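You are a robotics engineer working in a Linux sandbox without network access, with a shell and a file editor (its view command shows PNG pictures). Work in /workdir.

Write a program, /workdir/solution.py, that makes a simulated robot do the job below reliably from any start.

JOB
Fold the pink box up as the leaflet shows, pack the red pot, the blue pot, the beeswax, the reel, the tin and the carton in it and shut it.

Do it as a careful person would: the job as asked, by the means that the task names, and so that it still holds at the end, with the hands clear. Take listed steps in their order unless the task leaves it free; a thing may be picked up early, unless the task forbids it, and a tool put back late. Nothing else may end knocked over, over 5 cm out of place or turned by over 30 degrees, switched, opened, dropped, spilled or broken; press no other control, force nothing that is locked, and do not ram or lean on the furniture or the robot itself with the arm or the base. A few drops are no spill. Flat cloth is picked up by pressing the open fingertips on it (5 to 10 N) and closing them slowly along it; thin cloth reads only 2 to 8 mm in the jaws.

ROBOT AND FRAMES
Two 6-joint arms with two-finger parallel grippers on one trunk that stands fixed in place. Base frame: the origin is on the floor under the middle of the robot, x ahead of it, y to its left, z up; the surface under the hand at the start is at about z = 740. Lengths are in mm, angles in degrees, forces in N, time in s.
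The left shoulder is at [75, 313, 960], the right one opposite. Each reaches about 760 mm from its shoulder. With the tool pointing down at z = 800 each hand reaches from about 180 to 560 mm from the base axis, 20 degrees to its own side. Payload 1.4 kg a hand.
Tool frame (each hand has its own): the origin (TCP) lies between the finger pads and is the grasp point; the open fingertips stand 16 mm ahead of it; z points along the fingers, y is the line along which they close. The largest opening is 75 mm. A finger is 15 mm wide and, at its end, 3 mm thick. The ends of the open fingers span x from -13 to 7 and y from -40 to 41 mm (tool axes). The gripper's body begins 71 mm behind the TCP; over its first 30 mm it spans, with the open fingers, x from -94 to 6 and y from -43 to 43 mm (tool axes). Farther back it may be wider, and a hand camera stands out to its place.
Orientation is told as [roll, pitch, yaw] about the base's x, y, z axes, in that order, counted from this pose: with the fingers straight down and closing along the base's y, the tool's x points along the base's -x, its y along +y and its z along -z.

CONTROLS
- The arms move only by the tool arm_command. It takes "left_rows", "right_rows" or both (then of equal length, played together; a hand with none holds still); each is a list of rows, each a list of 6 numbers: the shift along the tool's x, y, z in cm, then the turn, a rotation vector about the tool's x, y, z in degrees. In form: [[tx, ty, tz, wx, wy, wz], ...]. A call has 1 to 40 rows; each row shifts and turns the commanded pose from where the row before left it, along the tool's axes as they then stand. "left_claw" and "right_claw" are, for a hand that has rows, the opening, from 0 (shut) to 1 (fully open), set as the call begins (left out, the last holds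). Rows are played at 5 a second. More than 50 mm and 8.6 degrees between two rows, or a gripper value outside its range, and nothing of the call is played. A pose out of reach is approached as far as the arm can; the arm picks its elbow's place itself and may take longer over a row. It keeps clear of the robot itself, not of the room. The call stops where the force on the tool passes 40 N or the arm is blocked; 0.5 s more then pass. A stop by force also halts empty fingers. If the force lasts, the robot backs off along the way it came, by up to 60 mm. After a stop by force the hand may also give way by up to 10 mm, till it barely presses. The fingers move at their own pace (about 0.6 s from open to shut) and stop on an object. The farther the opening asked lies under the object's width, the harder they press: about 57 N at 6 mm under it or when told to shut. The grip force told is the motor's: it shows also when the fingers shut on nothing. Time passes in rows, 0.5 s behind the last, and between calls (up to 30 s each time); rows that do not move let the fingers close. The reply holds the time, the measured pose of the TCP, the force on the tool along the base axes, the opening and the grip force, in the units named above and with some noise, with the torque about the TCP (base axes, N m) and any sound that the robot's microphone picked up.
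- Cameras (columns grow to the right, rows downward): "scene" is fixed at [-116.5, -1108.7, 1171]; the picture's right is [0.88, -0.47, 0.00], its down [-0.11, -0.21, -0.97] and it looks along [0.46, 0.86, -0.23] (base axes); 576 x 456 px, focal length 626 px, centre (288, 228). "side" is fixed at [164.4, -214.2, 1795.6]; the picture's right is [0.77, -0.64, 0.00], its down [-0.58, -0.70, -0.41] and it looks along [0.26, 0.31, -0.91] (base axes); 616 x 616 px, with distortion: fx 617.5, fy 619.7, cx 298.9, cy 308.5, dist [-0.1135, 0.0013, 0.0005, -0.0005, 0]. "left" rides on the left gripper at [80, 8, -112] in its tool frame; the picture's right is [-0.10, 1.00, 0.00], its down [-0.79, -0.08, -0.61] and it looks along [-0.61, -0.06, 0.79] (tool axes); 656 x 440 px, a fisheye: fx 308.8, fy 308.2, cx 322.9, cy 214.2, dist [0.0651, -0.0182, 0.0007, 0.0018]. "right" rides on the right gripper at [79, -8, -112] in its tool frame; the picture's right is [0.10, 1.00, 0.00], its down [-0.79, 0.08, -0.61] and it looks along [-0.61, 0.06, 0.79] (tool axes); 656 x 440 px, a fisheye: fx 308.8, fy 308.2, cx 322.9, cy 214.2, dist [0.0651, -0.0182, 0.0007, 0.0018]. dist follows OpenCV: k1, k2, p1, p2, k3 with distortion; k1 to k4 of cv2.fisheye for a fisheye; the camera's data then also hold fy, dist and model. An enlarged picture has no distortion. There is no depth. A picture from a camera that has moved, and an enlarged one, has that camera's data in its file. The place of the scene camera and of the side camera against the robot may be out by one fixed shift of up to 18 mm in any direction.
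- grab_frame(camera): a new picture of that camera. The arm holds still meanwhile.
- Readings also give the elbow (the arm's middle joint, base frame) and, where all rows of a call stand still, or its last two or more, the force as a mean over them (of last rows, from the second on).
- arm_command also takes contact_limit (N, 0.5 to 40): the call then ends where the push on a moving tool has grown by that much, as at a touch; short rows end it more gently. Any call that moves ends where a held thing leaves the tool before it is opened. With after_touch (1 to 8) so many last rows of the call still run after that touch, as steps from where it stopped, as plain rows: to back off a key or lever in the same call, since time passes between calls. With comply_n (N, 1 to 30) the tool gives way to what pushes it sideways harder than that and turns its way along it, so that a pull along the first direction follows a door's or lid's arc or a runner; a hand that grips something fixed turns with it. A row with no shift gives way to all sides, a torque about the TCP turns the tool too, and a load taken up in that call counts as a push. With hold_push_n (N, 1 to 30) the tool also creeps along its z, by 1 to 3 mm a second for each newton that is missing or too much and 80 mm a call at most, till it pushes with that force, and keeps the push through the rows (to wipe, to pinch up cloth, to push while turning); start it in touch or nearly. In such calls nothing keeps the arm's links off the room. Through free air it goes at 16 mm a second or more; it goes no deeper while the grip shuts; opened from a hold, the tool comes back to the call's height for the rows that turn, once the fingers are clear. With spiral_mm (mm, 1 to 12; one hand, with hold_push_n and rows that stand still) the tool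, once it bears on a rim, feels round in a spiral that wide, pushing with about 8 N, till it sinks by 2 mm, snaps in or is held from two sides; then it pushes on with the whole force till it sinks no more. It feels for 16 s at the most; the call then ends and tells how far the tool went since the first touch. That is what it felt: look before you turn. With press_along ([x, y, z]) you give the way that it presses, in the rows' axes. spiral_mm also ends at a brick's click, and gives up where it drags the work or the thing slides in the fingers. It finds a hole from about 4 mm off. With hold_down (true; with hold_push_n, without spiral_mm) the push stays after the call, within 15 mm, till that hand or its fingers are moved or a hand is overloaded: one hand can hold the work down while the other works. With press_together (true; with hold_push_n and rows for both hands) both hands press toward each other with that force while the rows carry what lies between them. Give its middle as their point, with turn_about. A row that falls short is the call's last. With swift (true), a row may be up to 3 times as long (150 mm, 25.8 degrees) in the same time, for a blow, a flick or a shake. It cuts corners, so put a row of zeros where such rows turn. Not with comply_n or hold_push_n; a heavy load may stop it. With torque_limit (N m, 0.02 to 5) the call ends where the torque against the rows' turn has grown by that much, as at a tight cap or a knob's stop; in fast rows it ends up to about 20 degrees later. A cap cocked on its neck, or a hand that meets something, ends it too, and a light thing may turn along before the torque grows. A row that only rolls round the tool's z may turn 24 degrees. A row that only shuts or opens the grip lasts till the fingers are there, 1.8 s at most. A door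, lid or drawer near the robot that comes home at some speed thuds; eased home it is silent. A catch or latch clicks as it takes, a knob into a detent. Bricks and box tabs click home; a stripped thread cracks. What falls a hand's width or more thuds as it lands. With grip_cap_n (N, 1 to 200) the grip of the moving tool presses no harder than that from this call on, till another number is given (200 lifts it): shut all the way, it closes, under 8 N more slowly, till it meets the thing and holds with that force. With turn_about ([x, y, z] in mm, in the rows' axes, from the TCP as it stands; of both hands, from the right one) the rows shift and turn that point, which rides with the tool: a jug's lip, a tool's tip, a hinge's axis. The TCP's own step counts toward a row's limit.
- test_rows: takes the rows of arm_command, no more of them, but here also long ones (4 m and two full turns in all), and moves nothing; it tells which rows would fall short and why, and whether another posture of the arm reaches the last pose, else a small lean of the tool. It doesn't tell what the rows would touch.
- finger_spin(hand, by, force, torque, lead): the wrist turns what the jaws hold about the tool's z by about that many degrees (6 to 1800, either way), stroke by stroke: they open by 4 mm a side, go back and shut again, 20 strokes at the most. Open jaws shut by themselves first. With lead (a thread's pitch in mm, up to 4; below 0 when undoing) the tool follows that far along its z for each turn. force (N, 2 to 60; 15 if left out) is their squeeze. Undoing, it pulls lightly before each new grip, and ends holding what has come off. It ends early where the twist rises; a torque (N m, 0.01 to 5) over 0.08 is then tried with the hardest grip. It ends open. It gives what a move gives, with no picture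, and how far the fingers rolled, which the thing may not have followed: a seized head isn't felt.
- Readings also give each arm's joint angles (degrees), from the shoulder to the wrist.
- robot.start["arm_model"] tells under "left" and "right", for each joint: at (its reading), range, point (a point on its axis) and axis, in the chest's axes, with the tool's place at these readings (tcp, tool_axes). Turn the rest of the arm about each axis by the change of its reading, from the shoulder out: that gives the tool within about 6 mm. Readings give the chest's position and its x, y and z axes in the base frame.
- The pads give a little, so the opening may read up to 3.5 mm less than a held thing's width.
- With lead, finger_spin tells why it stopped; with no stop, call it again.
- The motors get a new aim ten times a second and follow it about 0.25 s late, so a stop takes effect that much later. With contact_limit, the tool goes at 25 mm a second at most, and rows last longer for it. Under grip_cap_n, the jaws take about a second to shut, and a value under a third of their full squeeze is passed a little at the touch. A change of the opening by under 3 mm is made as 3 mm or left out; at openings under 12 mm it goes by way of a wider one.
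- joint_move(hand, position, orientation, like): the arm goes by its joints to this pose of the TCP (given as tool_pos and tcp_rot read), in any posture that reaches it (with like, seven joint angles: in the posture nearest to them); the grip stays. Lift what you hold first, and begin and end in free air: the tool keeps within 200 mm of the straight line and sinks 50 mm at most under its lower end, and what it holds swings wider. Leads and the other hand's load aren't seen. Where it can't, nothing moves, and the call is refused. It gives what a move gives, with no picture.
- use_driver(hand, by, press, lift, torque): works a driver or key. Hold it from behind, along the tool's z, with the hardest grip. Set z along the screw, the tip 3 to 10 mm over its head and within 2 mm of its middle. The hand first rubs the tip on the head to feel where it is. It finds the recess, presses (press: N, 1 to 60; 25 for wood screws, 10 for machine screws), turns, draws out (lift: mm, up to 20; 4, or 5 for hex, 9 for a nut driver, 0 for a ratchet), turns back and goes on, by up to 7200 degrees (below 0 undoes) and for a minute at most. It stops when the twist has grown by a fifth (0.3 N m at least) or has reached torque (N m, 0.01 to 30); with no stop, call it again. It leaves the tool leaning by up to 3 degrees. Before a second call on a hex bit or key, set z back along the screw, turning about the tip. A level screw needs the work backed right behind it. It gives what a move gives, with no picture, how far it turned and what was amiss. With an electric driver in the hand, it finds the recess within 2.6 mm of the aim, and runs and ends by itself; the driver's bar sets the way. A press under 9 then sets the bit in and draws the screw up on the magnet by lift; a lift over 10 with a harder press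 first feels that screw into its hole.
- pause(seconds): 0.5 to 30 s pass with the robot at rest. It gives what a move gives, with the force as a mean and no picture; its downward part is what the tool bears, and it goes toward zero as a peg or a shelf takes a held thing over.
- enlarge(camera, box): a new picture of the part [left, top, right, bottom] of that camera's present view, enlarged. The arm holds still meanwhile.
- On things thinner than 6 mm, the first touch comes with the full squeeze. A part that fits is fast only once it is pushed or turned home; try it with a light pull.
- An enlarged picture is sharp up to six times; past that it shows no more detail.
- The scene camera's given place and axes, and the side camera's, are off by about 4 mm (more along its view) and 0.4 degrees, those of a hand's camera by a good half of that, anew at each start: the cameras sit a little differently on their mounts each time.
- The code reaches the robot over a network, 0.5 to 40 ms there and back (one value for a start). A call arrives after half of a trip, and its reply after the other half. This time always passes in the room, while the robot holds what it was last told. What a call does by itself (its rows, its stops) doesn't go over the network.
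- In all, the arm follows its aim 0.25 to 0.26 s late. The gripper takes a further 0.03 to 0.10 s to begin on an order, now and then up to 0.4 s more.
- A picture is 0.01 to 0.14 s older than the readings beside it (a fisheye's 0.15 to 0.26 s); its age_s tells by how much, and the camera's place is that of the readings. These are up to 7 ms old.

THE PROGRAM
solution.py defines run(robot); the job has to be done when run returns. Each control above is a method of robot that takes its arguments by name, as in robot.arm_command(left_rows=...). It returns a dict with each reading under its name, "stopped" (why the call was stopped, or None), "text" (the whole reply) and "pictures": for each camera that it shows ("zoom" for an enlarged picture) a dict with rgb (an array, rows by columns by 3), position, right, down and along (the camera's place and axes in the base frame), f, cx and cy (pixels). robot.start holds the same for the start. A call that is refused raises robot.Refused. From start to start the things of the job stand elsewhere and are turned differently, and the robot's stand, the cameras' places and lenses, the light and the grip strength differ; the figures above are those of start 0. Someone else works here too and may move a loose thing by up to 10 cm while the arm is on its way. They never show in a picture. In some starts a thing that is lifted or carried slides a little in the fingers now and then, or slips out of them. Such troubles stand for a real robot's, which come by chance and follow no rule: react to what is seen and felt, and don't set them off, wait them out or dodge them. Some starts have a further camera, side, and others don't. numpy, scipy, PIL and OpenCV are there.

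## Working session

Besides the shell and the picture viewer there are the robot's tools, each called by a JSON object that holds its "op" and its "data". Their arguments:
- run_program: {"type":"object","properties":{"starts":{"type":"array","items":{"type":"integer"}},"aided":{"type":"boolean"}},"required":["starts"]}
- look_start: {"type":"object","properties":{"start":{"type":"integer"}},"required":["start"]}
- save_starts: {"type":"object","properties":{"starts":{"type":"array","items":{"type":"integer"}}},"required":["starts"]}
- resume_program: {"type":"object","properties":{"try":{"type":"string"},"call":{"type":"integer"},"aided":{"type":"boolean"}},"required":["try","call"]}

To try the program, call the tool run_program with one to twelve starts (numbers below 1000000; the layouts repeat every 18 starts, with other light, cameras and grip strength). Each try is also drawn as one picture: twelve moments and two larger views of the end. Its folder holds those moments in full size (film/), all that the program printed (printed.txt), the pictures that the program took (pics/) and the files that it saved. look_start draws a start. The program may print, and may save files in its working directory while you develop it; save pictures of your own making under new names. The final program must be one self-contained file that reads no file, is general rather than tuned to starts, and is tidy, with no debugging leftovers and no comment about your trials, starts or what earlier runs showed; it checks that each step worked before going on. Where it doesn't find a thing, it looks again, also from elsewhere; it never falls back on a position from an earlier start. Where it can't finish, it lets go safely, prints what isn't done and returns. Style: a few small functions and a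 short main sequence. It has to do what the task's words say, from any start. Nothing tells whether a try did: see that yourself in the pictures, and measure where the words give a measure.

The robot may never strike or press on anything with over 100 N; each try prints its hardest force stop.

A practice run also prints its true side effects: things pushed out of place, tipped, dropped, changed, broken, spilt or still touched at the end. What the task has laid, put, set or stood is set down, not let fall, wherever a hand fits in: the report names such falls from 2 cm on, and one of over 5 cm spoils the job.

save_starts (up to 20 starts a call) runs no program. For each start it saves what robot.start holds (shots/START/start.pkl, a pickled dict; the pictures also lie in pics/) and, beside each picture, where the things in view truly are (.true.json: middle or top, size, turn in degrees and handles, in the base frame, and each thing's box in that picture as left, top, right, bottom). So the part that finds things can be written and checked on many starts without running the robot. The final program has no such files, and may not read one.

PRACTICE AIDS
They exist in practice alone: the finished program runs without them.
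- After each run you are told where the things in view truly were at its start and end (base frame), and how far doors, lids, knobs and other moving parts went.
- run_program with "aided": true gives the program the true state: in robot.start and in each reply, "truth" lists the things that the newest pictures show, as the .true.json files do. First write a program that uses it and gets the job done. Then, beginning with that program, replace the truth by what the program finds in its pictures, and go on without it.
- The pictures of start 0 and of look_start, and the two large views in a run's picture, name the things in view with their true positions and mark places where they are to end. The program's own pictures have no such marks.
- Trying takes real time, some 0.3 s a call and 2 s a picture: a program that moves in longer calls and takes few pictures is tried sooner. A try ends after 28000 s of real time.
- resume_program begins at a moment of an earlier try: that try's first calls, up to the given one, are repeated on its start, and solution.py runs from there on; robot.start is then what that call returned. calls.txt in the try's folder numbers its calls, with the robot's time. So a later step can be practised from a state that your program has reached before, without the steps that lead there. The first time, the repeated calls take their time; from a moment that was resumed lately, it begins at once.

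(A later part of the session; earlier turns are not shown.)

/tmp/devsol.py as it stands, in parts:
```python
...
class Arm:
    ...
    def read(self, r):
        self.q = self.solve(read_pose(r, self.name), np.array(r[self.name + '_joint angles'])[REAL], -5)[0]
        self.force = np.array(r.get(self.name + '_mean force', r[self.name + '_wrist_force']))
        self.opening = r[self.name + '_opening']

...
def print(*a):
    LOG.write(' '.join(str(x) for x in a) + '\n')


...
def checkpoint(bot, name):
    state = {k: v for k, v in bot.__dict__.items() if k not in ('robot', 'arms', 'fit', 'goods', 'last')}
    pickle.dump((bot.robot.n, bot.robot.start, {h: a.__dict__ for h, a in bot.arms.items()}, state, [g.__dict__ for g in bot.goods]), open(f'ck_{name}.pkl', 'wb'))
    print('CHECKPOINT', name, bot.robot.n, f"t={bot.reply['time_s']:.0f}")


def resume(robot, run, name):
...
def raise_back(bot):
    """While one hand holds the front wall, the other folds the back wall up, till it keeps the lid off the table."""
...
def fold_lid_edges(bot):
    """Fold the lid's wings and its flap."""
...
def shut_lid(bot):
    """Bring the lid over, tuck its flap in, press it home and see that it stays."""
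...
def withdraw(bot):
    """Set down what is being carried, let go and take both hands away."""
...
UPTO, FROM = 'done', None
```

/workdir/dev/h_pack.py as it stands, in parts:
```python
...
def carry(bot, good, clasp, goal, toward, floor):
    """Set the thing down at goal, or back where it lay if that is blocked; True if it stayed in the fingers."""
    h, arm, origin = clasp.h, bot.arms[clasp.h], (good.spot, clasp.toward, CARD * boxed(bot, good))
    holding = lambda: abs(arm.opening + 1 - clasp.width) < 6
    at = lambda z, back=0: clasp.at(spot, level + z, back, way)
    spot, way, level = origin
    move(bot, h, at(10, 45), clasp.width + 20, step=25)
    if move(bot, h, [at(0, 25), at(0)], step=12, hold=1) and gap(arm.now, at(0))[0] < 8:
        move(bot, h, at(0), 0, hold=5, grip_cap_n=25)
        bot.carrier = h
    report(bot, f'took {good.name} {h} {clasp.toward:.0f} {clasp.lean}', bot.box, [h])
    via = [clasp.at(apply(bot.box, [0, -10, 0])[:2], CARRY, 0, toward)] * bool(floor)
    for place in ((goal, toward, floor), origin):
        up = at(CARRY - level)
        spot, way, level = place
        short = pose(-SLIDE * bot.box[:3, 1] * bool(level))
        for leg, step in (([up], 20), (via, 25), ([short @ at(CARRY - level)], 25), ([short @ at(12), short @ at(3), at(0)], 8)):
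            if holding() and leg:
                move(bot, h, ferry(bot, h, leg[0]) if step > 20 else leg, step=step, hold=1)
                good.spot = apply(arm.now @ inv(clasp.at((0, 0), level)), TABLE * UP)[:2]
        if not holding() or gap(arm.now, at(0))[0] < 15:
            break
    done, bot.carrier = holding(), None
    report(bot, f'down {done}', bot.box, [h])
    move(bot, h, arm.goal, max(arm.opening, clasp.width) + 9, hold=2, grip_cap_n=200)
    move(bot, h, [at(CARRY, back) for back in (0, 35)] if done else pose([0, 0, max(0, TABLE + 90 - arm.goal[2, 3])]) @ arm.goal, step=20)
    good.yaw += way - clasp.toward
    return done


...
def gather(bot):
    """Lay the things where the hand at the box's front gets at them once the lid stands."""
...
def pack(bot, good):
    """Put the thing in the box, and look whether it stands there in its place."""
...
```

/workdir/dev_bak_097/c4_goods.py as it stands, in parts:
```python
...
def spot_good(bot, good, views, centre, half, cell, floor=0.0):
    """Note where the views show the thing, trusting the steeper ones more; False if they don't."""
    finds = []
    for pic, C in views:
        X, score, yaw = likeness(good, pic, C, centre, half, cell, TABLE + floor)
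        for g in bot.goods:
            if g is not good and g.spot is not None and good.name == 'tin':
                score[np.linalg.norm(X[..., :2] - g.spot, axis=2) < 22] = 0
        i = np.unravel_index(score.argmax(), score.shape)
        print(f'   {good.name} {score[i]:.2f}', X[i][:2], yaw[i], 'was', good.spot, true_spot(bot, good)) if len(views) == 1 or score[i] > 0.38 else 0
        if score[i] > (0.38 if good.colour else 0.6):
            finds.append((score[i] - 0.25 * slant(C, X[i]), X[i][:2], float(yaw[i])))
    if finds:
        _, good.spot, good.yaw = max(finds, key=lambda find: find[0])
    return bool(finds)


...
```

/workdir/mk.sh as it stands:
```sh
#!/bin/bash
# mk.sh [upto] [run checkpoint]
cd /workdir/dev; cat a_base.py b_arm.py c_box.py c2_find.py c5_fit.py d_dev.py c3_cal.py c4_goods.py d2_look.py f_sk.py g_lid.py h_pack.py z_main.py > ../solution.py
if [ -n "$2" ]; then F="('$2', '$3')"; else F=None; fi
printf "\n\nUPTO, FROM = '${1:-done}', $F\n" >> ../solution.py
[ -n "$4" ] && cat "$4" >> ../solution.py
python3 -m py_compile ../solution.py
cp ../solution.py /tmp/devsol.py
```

```bash
cd /workdir && python3 - <<'E'
p='dev/c4_goods.py'; s=open(p).read()
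old='''    """Note where the views show the thing, trusting the steeper ones more; False if they don't."""
    finds = []
'''
new='''    """Note where the views show the thing, trusting the steeper ones more; False if they don't.

    A search of a small patch asks for less, so that it finds a thing that is partly hidden or lies on its edge.
    """
    finds, least = [], 0.6 if good.colour is None else 0.38 if half > 200 else 0.22
'''
assert old in s
s=s.replace(old,new).replace("if score[i] > (0.38 if good.colour else 0.6):","if score[i] > least:")
open(p,'w').write(s)
p='dev/h_pack.py'; s=open(p).read()
old='''    holding = lambda: abs(arm.opening + 1 - clasp.width) < 6
'''
new='''    holding = lambda: abs(arm.opening + 1 - clasp.width) < 6 or abs(arm.opening + 1 - good.height) < 3
'''
assert old in s
open(p,'w').write(s.replace(old,new))
E
cat > xp/lying.py <<'E'
def run(robot):
    bot = resume(robot, *FROM)
    bot.last = robot.start
    try:
        gather(bot)
        raise_back(bot)
        fold_lid_edges(bot)
        checkpoint(bot, 'edges')
        for g in bot.goods:
            if g.name != 'reel':
                pack(bot, g)
        checkpoint(bot, 'packed')
        shut_lid(bot)
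    except Failed as e:
        print('FAILED', e)
        withdraw(bot)
E
./mk.sh done 117_start105 tipped /workdir/xp/lying.py
```

```text
(no output)
```

{"op": "resume_program", "data": {"try": "117_start105", "call": 587, "aided": true}}

```text
start 105: the program ran to its end; ended at 1687 s after 342 calls; force stops 0; side effects: none; picture: runs/118_start105/film.png
truly, at the start (base frame, mm): pink box middle [404.0, 57.0, 741.0], turned 10.0 degrees; red pot middle [595.0, -12.0, 751.0], turned 144.0 degrees; pink box inside top [404.0, 58.0, 743.0], turned 10.0 degrees; blue pot middle [632.0, 244.0, 751.0], turned -16.0 degrees; beeswax middle [653.0, -191.0, 749.0], turned 149.0 degrees; reel middle [719.0, 375.0, 750.0], turned -98.0 degrees; tin middle [609.0, -107.0, 749.0], turned 29.0 degrees; carton middle [610.0, 83.0, 750.0], turned 93.0 degrees; pink box left front ear middle [325.0, -67.0, 741.0], turned to -0.0 degrees (shut 90.0, open 0.0); pink box lid middle [367.0, 259.0, 741.0], turned to 0.0 degrees (shut 90.0, open 0.0); pink box left lid wing middle [278.0, 246.0, 741.0], turned to 0.0 degrees (shut 90.0, open 0.0); pink box back wall middle [385.0, 161.0, 741.0], turned to -0.0 degrees (shut 90.0, open 0.0); pink box left back ear middle [287.0, 142.0, 741.0], turned to 0.0 degrees (shut 90.0, open 0.0); pink box inner wall middle [433.0, -101.0, 741.0], turned to 0.0 degrees (shut 90.0, open 0.0); pink box wall top middle [428.0, -74.0, 741.0], turned to -0.0 degrees (shut 90.0, open 0.0); pink box front wall middle [423.0, -48.0, 741.0], turned to -0.0 degrees (shut 90.0, open 0.0)
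truly, at the end (base frame, mm): pink box middle [419.0, -23.0, 741.0], turned 3.0 degrees; red pot middle [444.0, 20.0, 762.0], turned 127.0 degrees; pink box inside top [419.0, -21.0, 743.0], turned 3.0 degrees; blue pot middle [388.0, 28.0, 762.0], turned 92.0 degrees; beeswax middle [388.0, -23.0, 759.0], turned -156.0 degrees; reel middle [430.0, -186.0, 750.0], turned 59.0 degrees; tin middle [449.0, -62.0, 760.0], turned 10.0 degrees; carton middle [344.0, -388.0, 757.0], turned 72.0 degrees; pink box lid flap middle [406.0, 228.0, 867.0], turned to 58.6 degrees (shut 90.0, open 0.0); teal peg bar middle [436.0, -528.0, 753.0], turned -87.0 degrees; pink box left lid wing middle [339.0, 154.0, 824.0], turned to 93.6 degrees (shut 90.0, open 0.0); pink box lid middle [409.0, 165.0, 807.0], turned to 3.4 degrees (shut 90.0, open 0.0); pink peg bar middle [486.0, -532.0, 753.0], turned 88.0 degrees; pink box right lid wing middle [480.0, 161.0, 824.0], turned to 95.4 degrees (shut 90.0, open 0.0); pink peg bar middle [536.0, -528.0, 753.0], turned -89.0 degrees; pink box wall top middle [423.0, -101.0, 790.0], turned to 89.0 degrees (shut 90.0, open 0.0)
truly, parts that move: pink box left front ear turns from 90 (shut) to 0 (open) degrees: -0 at the start, -0 to 89.6 on the way, 89.6 at the end; pink box lid turns from 90 (shut) to 0 (open) degrees: 0 at the start, -0.6 to 18.9 on the way, 3.4 at the end; pink box left lid wing turns from 90 (shut) to 0 (open) degrees: 0 at the start, 0 to 172 on the way, 93.6 at the end; pink box back wall turns from 90 (shut) to 0 (open) degrees: -0 at the start, -1.6 to 90.6 on the way, 29.4 at the end; pink box left back ear turns from 90 (shut) to 0 (open) degrees: 0 at the start, 0 to 91.7 on the way, 91 at the end; pink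 box inner wall turns from 90 (shut) to 0 (open) degrees: 0 at the start, 0 to 90.7 on the way, 90.2 at the end; pink box wall top turns from 90 (shut) to 0 (open) degrees: -0 at the start, -0 to 90.4 on the way, 89 at the end; pink box front wall turns from 90 (shut) to 0 (open) degrees: -0 at the start, -0 to 90.5 on the way, 89.4 at the end
```

```bash
cd /workdir; grep -v "track\|rolled\|^pry\|^closed\|^landed\|^at \|^f=" runs/118_start105/log.txt | cut -c1-150 | awk '/CHECKPOINT edges/{f=1} f||NR<12' | head -70
```

```text
   look 1 t=1130 wrong=0.026 (393,-35,1) (397,-34,741,0,0) back=7.2/nan lid=-6.9/nan
   look 2 t=1137 wrong=0.036 (390,-38,-0) (397,-34,741,0,0) 
gripped r (-3,-80,23) d(-3,-2,-4) e(-4,3,-2) F(-1,-1,-7) o8.7 g50 | [397, -36, 741, 0] inner=90.4
tipped l (-129,437,173) d(-5,-0,-1) e(3,3,-3) F(-0,1,0) o58.7 g0 r (-2,-92,24) d(-1,-3,-2) e(-9,1,-2) F(-3,-2,2) o8.7 g50 | [399, -47, 774, 0] back=-1
under l (-3,251,41) d(-3,1,-2) e(-1,2,1) F(-0,-1,1) o0.0 g39 r (-2,-93,24) d(-2,-3,-2) e(-9,1,-2) F(-2,-1,1) o8.7 g50 | [399, -48, 774, 0] 
set down l (-4,251,40) d(-4,-0,-2) e(-2,3,1) F(-0,-1,2) o0.0 g39 r (-1,-78,23) d(-1,1,-4) e(2,5,-4) F(3,1,-5) o8.7 g50 | [401, -36, 744, -1] flap=2.8 
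upright l (-3,59,113) d(-3,2,-4) e(3,7,2) F(3,-3,-1) o0.0 g38 r (-0,-78,23) d(-0,0,-4) e(-1,3,-3) F(-0,0,-6) o8.7 g50 | [401, -36, 743, -1] back=90.6 
   look 3 t=1178 wrong=0.022 (395,-36,1) (401,-36,741,-1,0) back=40.3/36 lid=-2.5/4
   look 4 t=1184 wrong=0.023 (394,-39,-1) (401,-36,741,-1,0) 
hold r (5,141,2) d(5,-1,-1) e(-11,-20,1) F(2,1,-17) o0.0 g38 | [401, -29, 772, -1] back=22.3 lid=-0.1
   look 5 t=1199 wrong=0.016 (393,-37,-1) (401,-29,772,-1,22) wing+=-0.4/0 wing-=-0.1/0
CHECKPOINT edges 743 t=1413
   red pot 0.23 [ 338. -204.] 0 was [ 330. -200.] (array([ 327.9, -200.7,  759. ]), 82.0, 86)
took red pot right -130 25 r (-56,-167,4) d(2,-1,-1) e(0,-1,-3) F(1,0,-1) o21.5 g25 | [404, -33, 741, 0] 
down True r (33,52,9) d(1,-2,1) e(-4,-1,-3) F(3,3,-1) o21.5 g25 | [404, -33, 741, 0] 
   look 17 t=1438 wrong=0.026 (398,-36,0) (404,-33,741,0,0) back=32.2/33 lid=6.5/4
   red pot 0.18 [429.96 -33.19] 0 was [429.96  13.31] (array([427.3,   4.6, 762. ]), 91.0, 86)
   red pot 0.22 [431.96   9.31] 0 was [429.96  13.31] (array([427.3,   4.6, 762. ]), 91.0, 86)
   red pot 0.26 [431.96   7.81] 0 was [429.96  13.31] (array([427.3,   4.6, 762. ]), 91.0, 86)
   red pot 0.29 [432.46   6.81] 0 was [431.96   7.81] (array([427.3,   4.6, 762. ]), 91.0, 86)
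took red pot right -125 25 r (38,44,8) d(2,-0,-0) e(-0,-1,-2) F(2,2,-1) o36.5 g24 | [410, -33, 741, 1] back=31.3
down True r (33,50,8) d(1,-4,-0) e(-6,1,-5) F(3,2,-1) o36.5 g24 | [411, -30, 741, 1] 
   look 21 t=1468 wrong=0.027 (406,-34,2) (412,-30,741,1,0) back=27.0/30 lid=9.7/4
   red pot 0.37 [433.3   13.11] 0 was [430.3   11.61] (array([430.3,   9.6, 762. ]), 126.0, 86)
   blue pot 0.19 [ 312.5 -297. ] 0 was [ 300. -290.] (array([ 301.2, -300.6,  758. ]), -71.0, 86)
   blue pot 0.23 [ 297.5 -301.5] 0 was [ 300. -290.] (array([ 301.2, -300.6,  758. ]), -71.0, 86)
   look 24 t=1486 wrong=0.027 (404,-31,1) (412,-30,741,1,0) back=32.2/30 lid=2.2/4
   blue pot 0.21 [ 311.5 -298. ] 0 was [ 297.5 -301.5] (array([ 301.2, -300.6,  758. ]), -71.0, 86)
   blue pot 0.23 [ 296.5 -301. ] 0 was [ 297.5 -301.5] (array([ 301.2, -300.6,  758. ]), -71.0, 86)
took blue pot right 120 25 r (-116,-269,3) d(-3,-0,-2) e(-1,3,2) F(-0,-1,-2) o21.7 g25 | [412, -30, 741, 1] 
down True r (-29,52,7) d(1,-3,-0) e(-4,0,-0) F(2,2,-1) o21.7 g24 | [412, -30, 741, 1] 
   look 27 t=1523 wrong=0.031 (406,-33,1) (413,-30,741,1,0) back=30.7/30 lid=3.3/4
   blue pot 0.26 [368.14  25.94] 0 was [374.14  16.94] (array([375.4,  20.9, 761. ]), 90.0, 86)
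   beeswax 0.53 [ 413.5 -288. ] 0 was [ 410. -290.] (array([ 412.3, -287.3,  756. ]), 122.0, 96)
took beeswax right -178 25 r (5,-256,3) d(1,-1,-2) e(-2,0,-3) F(2,0,-1) o39.1 g23 | [413, -30, 741, 1] 
down True r (-30,11,7) d(2,-3,-1) e(-4,2,-2) F(1,2,-2) o39.1 g23 | [415, -24, 741, 1] 
   look 29 t=1552 wrong=0.032 (408,-28,2) (415,-24,741,1,0) back=22.5/30 lid=16.9/4
   beeswax 0.49 [376.02 -25.88] 0 was [376.02 -25.88] (array([374., -29., 759.]), -148.0, 96)
   beeswax 0.51 [375.02 -25.38] 0 was [376.02 -25.88] (array([374., -29., 759.]), -148.0, 96)
took beeswax right -79 25 r (-31,4,7) d(2,-2,-1) e(-3,-3,-5) F(1,1,-2) o39.9 g24 | [415, -24, 741, 1] 
down True r (-30,9,7) d(2,-5,-1) e(-6,-0,-5) F(2,2,-2) o39.9 g24 | [416, -22, 741, 1] 
   look 31 t=1576 wrong=0.031 (408,-25,2) (416,-22,741,1,0) back=25.0/30 lid=12.6/4
   beeswax 0.50 [377.21 -20.96] 0 was [377.21 -22.46] (array([375.1, -24.1, 759. ]), -157.0, 96)
   tin 0.69 [ 422.  -395.5] 0 was [ 420. -390.] (array([ 416.5, -395.3,  757. ]), 35.0, 82)
took tin right 166 25 r (7,-372,3) d(2,-0,-2) e(-1,-1,4) F(2,-1,-1) o35.7 g22 | [416, -22, 741, 1] 
down True r (39,-34,7) d(2,-4,-1) e(-3,-2,-4) F(3,2,-2) o35.7 g22 | [416, -22, 741, 2] 
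   look 33 t=1606 wrong=0.031 (412,-25,3) (419,-23,741,3,0) back=34.1/29 lid=-0.5/3
   tin 0.00 [388.55 -39.25] 0 was [448.55 -60.25] (array([439.8, -65.5, 760. ]), 10.0, 82)
   tin 0.34 [534.55 -91.25] 0 was [448.55 -60.25] (array([439.8, -65.5, 760. ]), 10.0, 82)
   tin 0.47 [ 521.05 -119.75] 0 was [448.55 -60.25] (array([439.8, -65.5, 760. ]), 10.0, 82)
   tin 0.32 [ 329.05 -128.75] 0 was [448.55 -60.25] (array([439.8, -65.5, 760. ]), 10.0, 82)
   tin 0.33 [ 381.55 -142.25] 0 was [448.55 -60.25] (array([439.8, -65.5, 760. ]), 10.0, 82)
   tin 0.46 [745.  -52.5] 0 was [448.55 -60.25] (array([439.8, -65.5, 760. ]), 10.0, 82)
   tin 0.60 [ 432.5 -185. ] 0 was [448.55 -60.25] (array([439.8, -65.5, 760. ]), 10.0, 82)
   tin 0.51 [725.  142.5] 0 was [448.55 -60.25] (array([439.8, -65.5, 760. ]), 10.0, 82)
   tin 0.51 [ 432.5 -195. ] 0 was [448.55 -60.25] (array([439.8, -65.5, 760. ]), 10.0, 82)
   tin 0.45 [800. 435.] 0 was [448.55 -60.25] (array([439.8, -65.5, 760. ]), 10.0, 82)
   tin 0.46 [717.5 -47.5] 0 was [448.55 -60.25] (array([439.8, -65.5, 760. ]), 10.0, 82)
   tin 0.45 [717.5 190. ] 0 was [448.55 -60.25] (array([439.8, -65.5, 760. ]), 10.0, 82)
   tin 0.54 [ 435.  -187.5] 0 was [448.55 -60.25] (array([439.8, -65.5, 760. ]), 10.0, 82)
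   eased right 2 [ 340. -110. 1006.]
   tin 0.46 [745.  -52.5] 0 was [448.55 -60.25] (array([439.8, -65.5, 760. ]), 10.0, 82)
   tin 0.60 [ 432.5 -185. ] 0 was [448.55 -60.25] (array([439.8, -65.5, 760. ]), 10.0, 82)
   tin 0.51 [725.  142.5] 0 was [448.55 -60.25] (array([439.8, -65.5, 760. ]), 10.0, 82)
   tin 0.51 [ 432.5 -195. ] 0 was [448.55 -60.25] (array([439.8, -65.5, 760. ]), 10.0, 82)
   tin 0.45 [800. 435.] 0 was [448.55 -60.25] (array([439.8, -65.5, 760. ]), 10.0, 82)
   tin 0.46 [717.5 -47.5] 0 was [448.55 -60.25] (array([439.8, -65.5, 760. ]), 10.0, 82)
   tin 0.45 [717.5 190. ] 0 was [448.55 -60.25] (array([439.8, -65.5, 760. ]), 10.0, 82)
   tin 0.54 [ 435.  -187.5] 0 was [448.55 -60.25] (array([439.8, -65.5, 760. ]), 10.0, 82)
   tin 0.48 [ 432.5 -187.5] 0 was [448.55 -60.25] (array([439.8, -65.5, 760. ]), 10.0, 82)
```

```bash
cd /workdir; ls; cat mk.sh; wc -l dev/*.py; ls -d runs/* 2>/dev/null | tail -8
```

```text
__pycache__
dev
dev_bak_073
dev_bak_079
dev_bak_080
dev_bak_087
dev_bak_088
dev_bak_091
dev_bak_092
dev_bak_096
dev_bak_097
edit1.py
ev.py
ev2.py
final_A.py
final_B.py
km.py
lastopen.py
mk.sh
mkfinal.py
mkset.py
mont.py
ov.py
pics
runs
shots
sm.py
solution.py
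start0
summ.py
t10.py
t11.py
t4.py
t6.py
t7.py
t8.py
t8b.py
t9.py
tk.py
w1.py
w2.py
w3.py
w4.py
x2.py
x3.py
x4.py
x5.py
x6.py
xp
#!/bin/bash
# mk.sh [upto] [run checkpoint]
cd /workdir/dev; cat a_base.py b_arm.py c_box.py c2_find.py c5_fit.py d_dev.py c3_cal.py c4_goods.py d2_look.py f_sk.py g_lid.py h_pack.py z_main.py > ../solution.py
if [ -n "$2" ]; then F="('$2', '$3')"; else F=None; fi
printf "\n\nUPTO, FROM = '${1:-done}', $F\n" >> ../solution.py
[ -n "$4" ] && cat "$4" >> ../solution.py
python3 -m py_compile ../solution.py
cp ../solution.py /tmp/devsol.py
   129 dev/a_base.py
   251 dev/b_arm.py
    79 dev/base.py
    31 dev/bot0.py
    31 dev/c2_find.py
    56 dev/c3_cal.py
   120 dev/c4_goods.py
    82 dev/c5_fit.py
   167 dev/c_box.py
    37 dev/cal1.py
    34 dev/cam.py
    13 dev/d2_look.py
   101 dev/d_dev.py
    48 dev/dry.py
    23 dev/e1.py
    24 dev/e2.py
    39 dev/e3.py
    60 dev/e4.py
    31 dev/e5.py
    81 dev/e6.py
     3 dev/e7.py
    33 dev/e8.py
   393 dev/f_sk.py
   298 dev/f_sk_old.py
   330 dev/f_sk_v2.py
    70 dev/fit0.py
   231 dev/g_lid.py
   258 dev/g_lid_air.py
   274 dev/h_pack.py
    41 dev/off.py
    81 dev/z_main.py
    30 dev/zz_final.py
  3479 total
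runs/114_start123
runs/114_start124
runs/114_start125
runs/114_start126
runs/115_start124
runs/116_start124
runs/117_start105
runs/118_start105
```

```bash
cd /workdir; cat dev/h_pack.py; cat dev/zz_final.py
```

```text
# Moving the things

LEANS = (25, 32, 39, 46)  # of a hand that takes a thing; more lean reaches further
CARRY, SLIDE = 74.0, 12.0  # the height of a carried thing, and how far short of its place in the box it comes down
# Points on the robot's own mounting plate, and on the blank's outline.
PLATE = np.array(list(product((100.0, 130, 160, 190), range(-420, 421, 20), (845, 865, 885))))
OUTLINE = np.array([(*(a + t * (np.array(b) - a)), CARD / 2, i) for i, (_, _, _, outline, _) in enumerate(PANELS.values())
                    for a, b in zip(np.array(outline), outline[1:] + outline[:1]) for t in np.linspace(0, 1, 2 + int(np.linalg.norm(b - a) / 8))])


def outline(bot, box=None):
    return apply(bot.box if box is None else box, place(stack(bot.angles), OUTLINE[:, :3], OUTLINE[:, 3].astype(int)))


def distance(P, Q):
    return np.linalg.norm(np.atleast_2d(P)[:, None, :2] - Q[:, :2], axis=2).min(1)


def in_box(bot, spots):
    """The u and v of spots on the table."""
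    return apply(inv(bot.box), np.c_[np.atleast_2d(spots), np.zeros(len(np.atleast_2d(spots)))])[:, :2].T


def boxed(bot, good):
    return np.abs(in_box(bot, good.spot)).max() < 72


def obstacles(bot, good):
    points = np.vstack([PLATE, outline(bot)] + [g.hull() for g in bot.goods if g is not good])
    return points[points[:, 2] > TABLE + 8]


def clearance(points, T, opening):
    """How far the points stay from the hand's fingers, body and camera."""
    x, y, z = apply(inv(T), points).T
    d = np.minimum(TIP - z, 100)
    hand = np.max([-d, x - 6.5, 0.76 * (-x - 5.5 - 0.85 * d), np.abs(y) - opening / 2 - np.maximum(3 + 0.13 * d, 0.4 * d - 4), -z - 200], 0)
    return min(hand.min(), np.sqrt((x - 86)**2 + (y / 1.3)**2 + (z + 120)**2).min() - 21)


class Clasp:
    """A way to hold a thing: by which hand, where its camera points and how far the hand leans that way."""

    def __init__(self, good, h, toward, lean):
        self.h, self.toward, self.lean = h, toward, lean
        self.width = 2 * good.half[int(abs(cos(toward - good.yaw)) > 0.7)]

    def at(self, spot, lift=0.0, back=0.0, toward=None):
        side = heading(self.toward if toward is None else toward)
        up = turned(UP, side, self.lean)
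        tip = np.array([*spot, TABLE + lift + 10]) + up * (back - (7.5 - 5.5 * sin(self.lean)) / cos(self.lean))
        return tool_at(tip, np.cross(UP, side), up, side)

    def fits(self, bot, points, spot, toward, room):
        """Whether the hand gets to the spot and away from it, clear of the points."""
        poses = [self.at(spot, lift, back, toward) for lift, back in ((0, 0), (CARRY, 0), (0, 45), (CARRY, 35))]
        return (np.linalg.norm(spot - bot.arms[self.h].points[0][:2]) < 535 + 200 * sin(self.lean)
                and all(clearance(points, T, self.width + room) > 3 for T in poses) and all(reaches(bot, self.h, T, 3.5) for T in poses))


def homeward(bot, h, spot):
    return bearing(bot.arms[h].points[0][:2] - spot)


def clasps(bot, good, hands, leans=LEANS, room=20):
    """The ways to take the thing where it lies, the best first."""
    points = obstacles(bot, good)
    for lean in leans:
        for h in sorted(hands, key=lambda h: h != bot.front):
            home = homeward(bot, h, good.spot)
            for toward in sorted(home + np.arange(-75, 76, 15) if good.round else good.yaw + np.arange(0, 360, 90), key=lambda t: -cos(t - home - good.veer)):
                clasp = Clasp(good, h, toward, lean)
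                if clasp.fits(bot, points, good.spot, toward, room):
                    yield clasp
                    if good.round:
                        break


def berth(bot, good):
    """The free place in the box that is nearest to the thing's own."""
    places = good.place + np.mgrid[-70:71:2, -100:101:2].reshape(2, -1).T
    spots = apply(bot.box, np.c_[places, np.zeros(len(places))])[:, :2]
    cost = np.linalg.norm(places - good.place, axis=1) + 20 * np.maximum(np.abs(places - [0, 7]) + good.half - [62, 65], 0).sum(1)
    for g in bot.goods:
        if g is not good and boxed(bot, g):
            cost += 10 * np.maximum(good.half[1] + 5 - g.beyond(spots - SLIDE * bot.box[:2, 1] - g.spot, g.yaw), 0)
    return spots[cost.argmin()]


def into_box(bot, good, room=20):
    """The clasp, spot and heading that take the thing straight to its place in the box, or None."""
    if in_box(bot, good.spot)[1, 0] < 35 or boxed(bot, good):
        for clasp in clasps(bot, good, [bot.front], LEANS[:1], room):
            if clasp.width == 2 * good.half[0]:
                return clasp, berth(bot, good), bearing(-bot.box[:, 1])


def layings(bot, good, barred):
    """Clasps, free spots and headings by which the thing can be moved, the spots near the front of the box first."""
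    points, (u, v) = obstacles(bot, good), in_box(bot, bot.spots)
    free = (bot.room > 36) & ~barred & (distance(bot.spots, np.array([g.spot for g in bot.goods if g is not good])) > 72)
    free &= (distance(bot.spots, points) > 44) & ((np.abs(u) > 80) | (np.abs(v - 120) > 210))
    order = [i for i in np.argsort(np.linalg.norm(bot.spots - apply(bot.home, [0, -135, 0])[:2], axis=1)) if free[i]]
    for clasp in clasps(bot, good, bot.hands):
        for spot in bot.spots[order]:
            for toward in homeward(bot, clasp.h, spot) + np.array([0, 30, -30, 60, -60]):
                if clasp.fits(bot, points, spot, toward, 12):
                    yield clasp, spot, toward


def onto_table(bot, good, barred, handy=False):
    """A way to lay the thing elsewhere, or None; if it is to lie handy, to where it can be packed from."""
    plans, was = [], (good.spot, good.yaw)
    for clasp, spot, toward in islice(layings(bot, good, barred), 400):
        good.spot, good.yaw = spot, good.yaw + toward - clasp.toward
        fine = not handy or into_box(bot, good, 28)
        good.spot, good.yaw = was
        if fine:
            return clasp, spot, toward
        plans += [(clasp, spot, toward)] * bool(np.linalg.norm(spot - good.spot) > 30)
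    return plans[0] if plans else None


def survey(bot, wanted):
    """Look over the table from several places till the wanted things are found, the colourless tin last."""
    views, wanted = [], sorted(wanted, key=lambda g: g.colour is None)
    for shift in (0, 90, -90):
        for stance in SURVEYS:
            stand(bot, stance, shift, left_claw=1, right_claw=1)
            views += [(bot.picture(h), arm.eye()) for h, arm in bot.arms.items()]
            keep(bot, 'survey', 'left', views[-2][0]), keep(bot, 'survey', 'right', views[-1][0])
        while wanted and spot_good(bot, wanted[0], views, (470, 0), 520, 2.5):
            wanted.pop(0)
        if not wanted:
            return views
    raise Failed(f'the {wanted[0].name} is not to be seen')


def sight_good(bot, good, clasp):
    """Look at the thing from over it; True if it lies where it was thought to."""
    h, arm, spot, yaw = clasp.h, bot.arms[clasp.h], good.spot, good.yaw
    park(bot, other(h))
    for lean, lift, back in ((clasp.lean, 90, 35), (6, 75, 35), (clasp.lean, 55, 35), (clasp.lean, 40, 110)):
        T = Clasp(good, h, clasp.toward, lean).at(spot, lift, back)
        if reaches(bot, h, T, 3.5):
            reach(bot, h, T, 75, hold=1)
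            views = [(bot.picture(h), arm.eye())]
            keep(bot, 'item', h, views[0][0], name=good.name)
            if spot_good(bot, good, views, spot, 130, 1.5, CARD * boxed(bot, good)):
                return np.linalg.norm(good.spot - spot) < 12 and (good.round or abs(sin(good.yaw - yaw)) < 0.2)
    survey(bot, [good])
    return False


def ferry(bot, h, T):
    """Waypoints to a pose as the joints lead there, but never lower than both ends."""
    arm = bot.arms[h]
    way = [arm.true(q) for q in np.linspace(arm.aim, arm.posture(arm.eased(T)), 9)]
    level = min(apply(way[i], TIP * UP)[2] for i in (0, -1))
    return [pose(max(0, level - apply(P, TIP * UP)[2]) * UP) @ P for P in way[1:]]


def carry(bot, good, clasp, goal, toward, floor):
    """Set the thing down at goal, or back where it lay if that is blocked; True if it stayed in the fingers."""
    h, arm, origin = clasp.h, bot.arms[clasp.h], (good.spot, clasp.toward, CARD * boxed(bot, good))
    holding = lambda: abs(arm.opening + 1 - clasp.width) < 6 or abs(arm.opening + 1 - good.height) < 3
    at = lambda z, back=0: clasp.at(spot, level + z, back, way)
    spot, way, level = origin
    move(bot, h, at(10, 45), clasp.width + 20, step=25)
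    if move(bot, h, [at(0, 25), at(0)], step=12, hold=1) and gap(arm.now, at(0))[0] < 8:
        move(bot, h, at(0), 0, hold=5, grip_cap_n=25)
        bot.carrier = h
    report(bot, f'took {good.name} {h} {clasp.toward:.0f} {clasp.lean}', bot.box, [h])
    via = [clasp.at(apply(bot.box, [0, -10, 0])[:2], CARRY, 0, toward)] * bool(floor)
    for place in ((goal, toward, floor), origin):
        up = at(CARRY - level)
        spot, way, level = place
        short = pose(-SLIDE * bot.box[:3, 1] * bool(level))
        for leg, step in (([up], 20), (via, 25), ([short @ at(CARRY - level)], 25), ([short @ at(12), short @ at(3), at(0)], 8)):
            if holding() and leg:
                move(bot, h, ferry(bot, h, leg[0]) if step > 20 else leg, step=step, hold=1)
                good.spot = apply(arm.now @ inv(clasp.at((0, 0), level)), TABLE * UP)[:2]
        if not holding() or gap(arm.now, at(0))[0] < 15:
            break
    done, bot.carrier = holding(), None
    report(bot, f'down {done}', bot.box, [h])
    move(bot, h, arm.goal, max(arm.opening, clasp.width) + 9, hold=2, grip_cap_n=200)
    move(bot, h, [at(CARRY, back) for back in (0, 35)] if done else pose([0, 0, max(0, TABLE + 90 - arm.goal[2, 3])]) @ arm.goal, step=20)
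    good.yaw += way - clasp.toward
    return done


def draw_in(bot, good):
    """Hook a finger over a thing that can't be taken where it lies, and draw it toward the nearer arm."""
    far, h = min((np.linalg.norm(good.spot - bot.arms[h].points[0][:2]), h) for h in bot.hands)
    clasp, home = Clasp(good, h, homeward(bot, h, good.spot), LEANS[-1]), heading(homeward(bot, h, good.spot))
    up, side = turned(UP, home, np.interp(far, (520, 680), (25, 62))), np.cross(home, UP) * bot.arms[h].side

    def at(s, z, f=0):
        return tool_at(np.array([*good.spot, TABLE + good.height + z]) + (s - good.half[0]) * home, np.cross(up, side), up, side), f * (0.5 * home * (s > 0) - UP)

    if sight_good(bot, good, clasp):
        move(bot, h, at(40, 45), 0, step=20)
        move(bot, h, [at(-8, 14), at(-8, 0), at(-8, -3, 3), at(2, -3, 3), at(24, -3, 3), at(24, 6), at(55, 45)], step=10)
        report(bot, 'drawn', bot.box, [h])
        good.spot = good.spot + 28 * home[:2]
        sight_good(bot, good, clasp)


def shift(bot, good, plan, floor=0.0):
    """Carry out a plan, unless a close look shows that the thing lies elsewhere."""
    if plan is None:
        return draw_in(bot, good)
    clasp, goal, toward = plan
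    yaw = good.yaw
    if sight_good(bot, good, clasp):
        clasp.toward += 0 if good.round else (good.yaw - yaw + 90) % 180 - 90
        if clasp.fits(bot, obstacles(bot, good), good.spot, clasp.toward, 14) and not carry(bot, good, clasp, goal, toward, floor):
            good.veer = -50 if good.veer > 0 else 50
            sight_good(bot, good, clasp)


def in_the_way(bot, spots, reach):
    """Whether things at these spots would meet the blank as it is slid home, or the hands as they fold it there."""
    u, v = apply(inv(bot.home), np.c_[spots, np.zeros(len(spots))]).T[:2]
    hit = np.any([(np.abs(u) < w + reach) & (v > a - reach) & (v < b + reach) for w, a, b in ((150, -150, 150), (135, 0, 290), (100, -300, 385))], 0)
    gaps = [distance(spots, outline(bot, blend(bot.box, bot.home, t))) for t in np.linspace(0, 1, 13)]
    return hit | (np.min(gaps, 0) < np.minimum(reach + 15, gaps[0] - 3))


def clear_table(bot):
    """Lay the things that are in the way of the folding elsewhere."""
    barred = in_the_way(bot, bot.spots, 30) | (distance(bot.spots, outline(bot)) < 45)
    for _ in range(16):
        stray = [g for g in bot.goods if in_the_way(bot, g.spot[None], g.half[0])[0]]
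        if not stray:
            return
        plans = ((g, onto_table(bot, g, barred)) for g in stray)
        shift(bot, *next((p for p in plans if p[1]), (stray[0], None)))
    raise Failed('the table is not clear for folding')


def gather(bot):
    """Lay the things where the hand at the box's front gets at them once the lid stands."""
    u, v = in_box(bot, bot.spots)
    bot.room[(u * near(bot)[0] < 70) & (np.abs(u) < 125) & (np.abs(v + 15) < 165)] = 99
    for _ in range(20):
        far = [g for g in bot.goods if not into_box(bot, g)]
        if not far:
            return
        plans = ((g, onto_table(bot, g, v > 30, True)) for g in far)
        shift(bot, *next((p for p in plans if p[1]), (far[0], None)))
        park(bot, bot.back)
        look(bot, bot.front, -20, [])
    raise Failed('the things are not within reach of the box')


def pack(bot, good):
    """Put the thing in the box, and look whether it stands there in its place."""
    for attempt in range(8):
        plan = into_box(bot, good)
        if plan:
            shift(bot, good, plan, CARD)
        elif not boxed(bot, good):
            shift(bot, good, onto_table(bot, good, in_box(bot, bot.spots)[1] > 20, True))
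        view = look(bot, bot.front, -20, ['back lid'])
        if boxed(bot, good) and not spot_good(bot, good, [view], good.spot, 60, 1.5, CARD):
            sight_good(bot, good, Clasp(good, bot.front, bearing(-bot.box[:, 1]), LEANS[0]))
        neat = np.linalg.norm(good.spot - berth(bot, good)) < 8 and (good.round or abs(sin(good.yaw - bearing(bot.box[:, 0]))) < 0.25)
        if boxed(bot, good) and (neat or attempt > 2 or not into_box(bot, good)):
            return
    raise Failed(f'the {good.name} is not in the box')
def steps(bot):
    """The job's steps in their order, each with the words that tell of it."""
    return [('finding the box and the things', lambda: find_all(bot)),
            ('laying the blank out', lambda: lay_out(bot)),
            ('folding the side walls', lambda: fold_sides(bot)),
            ('turning the front ears in', lambda: fold_ears(bot, bot.front, 'fear')),
            ('turning the back ears in', lambda: fold_ears(bot, bot.back, 'bear')),
            ('locking the front wall', lambda: fold_front(bot)),
            ('bringing the things within reach', lambda: gather(bot)),
            ('folding the back wall up', lambda: raise_back(bot)),
            ('folding the wings and the flap', lambda: fold_lid_edges(bot)),
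            *((f'packing the {good.name}', lambda good=good: pack(bot, good)) for good in bot.goods),
            ('shutting the lid', lambda: shut_lid(bot))]


def run(robot):
    """Take the steps in turn. One that fails is begun anew, but for the last, which may leave the box half shut."""
    bot = Bot(robot)
    todo, setbacks = steps(bot), 0
    while todo:
        try:
            todo[0][1]()
            todo.pop(0)
        except (Failed, robot.Refused, ValueError, IndexError, TypeError) as error:
            withdraw(bot)
            setbacks += 1
            if setbacks > 2 or len(todo) == 1:
                print(f'Stopped: {error}. Not done: ' + ', '.join(words for words, _ in todo) + '.')
                return
    print('The box is folded, packed and shut.')
```

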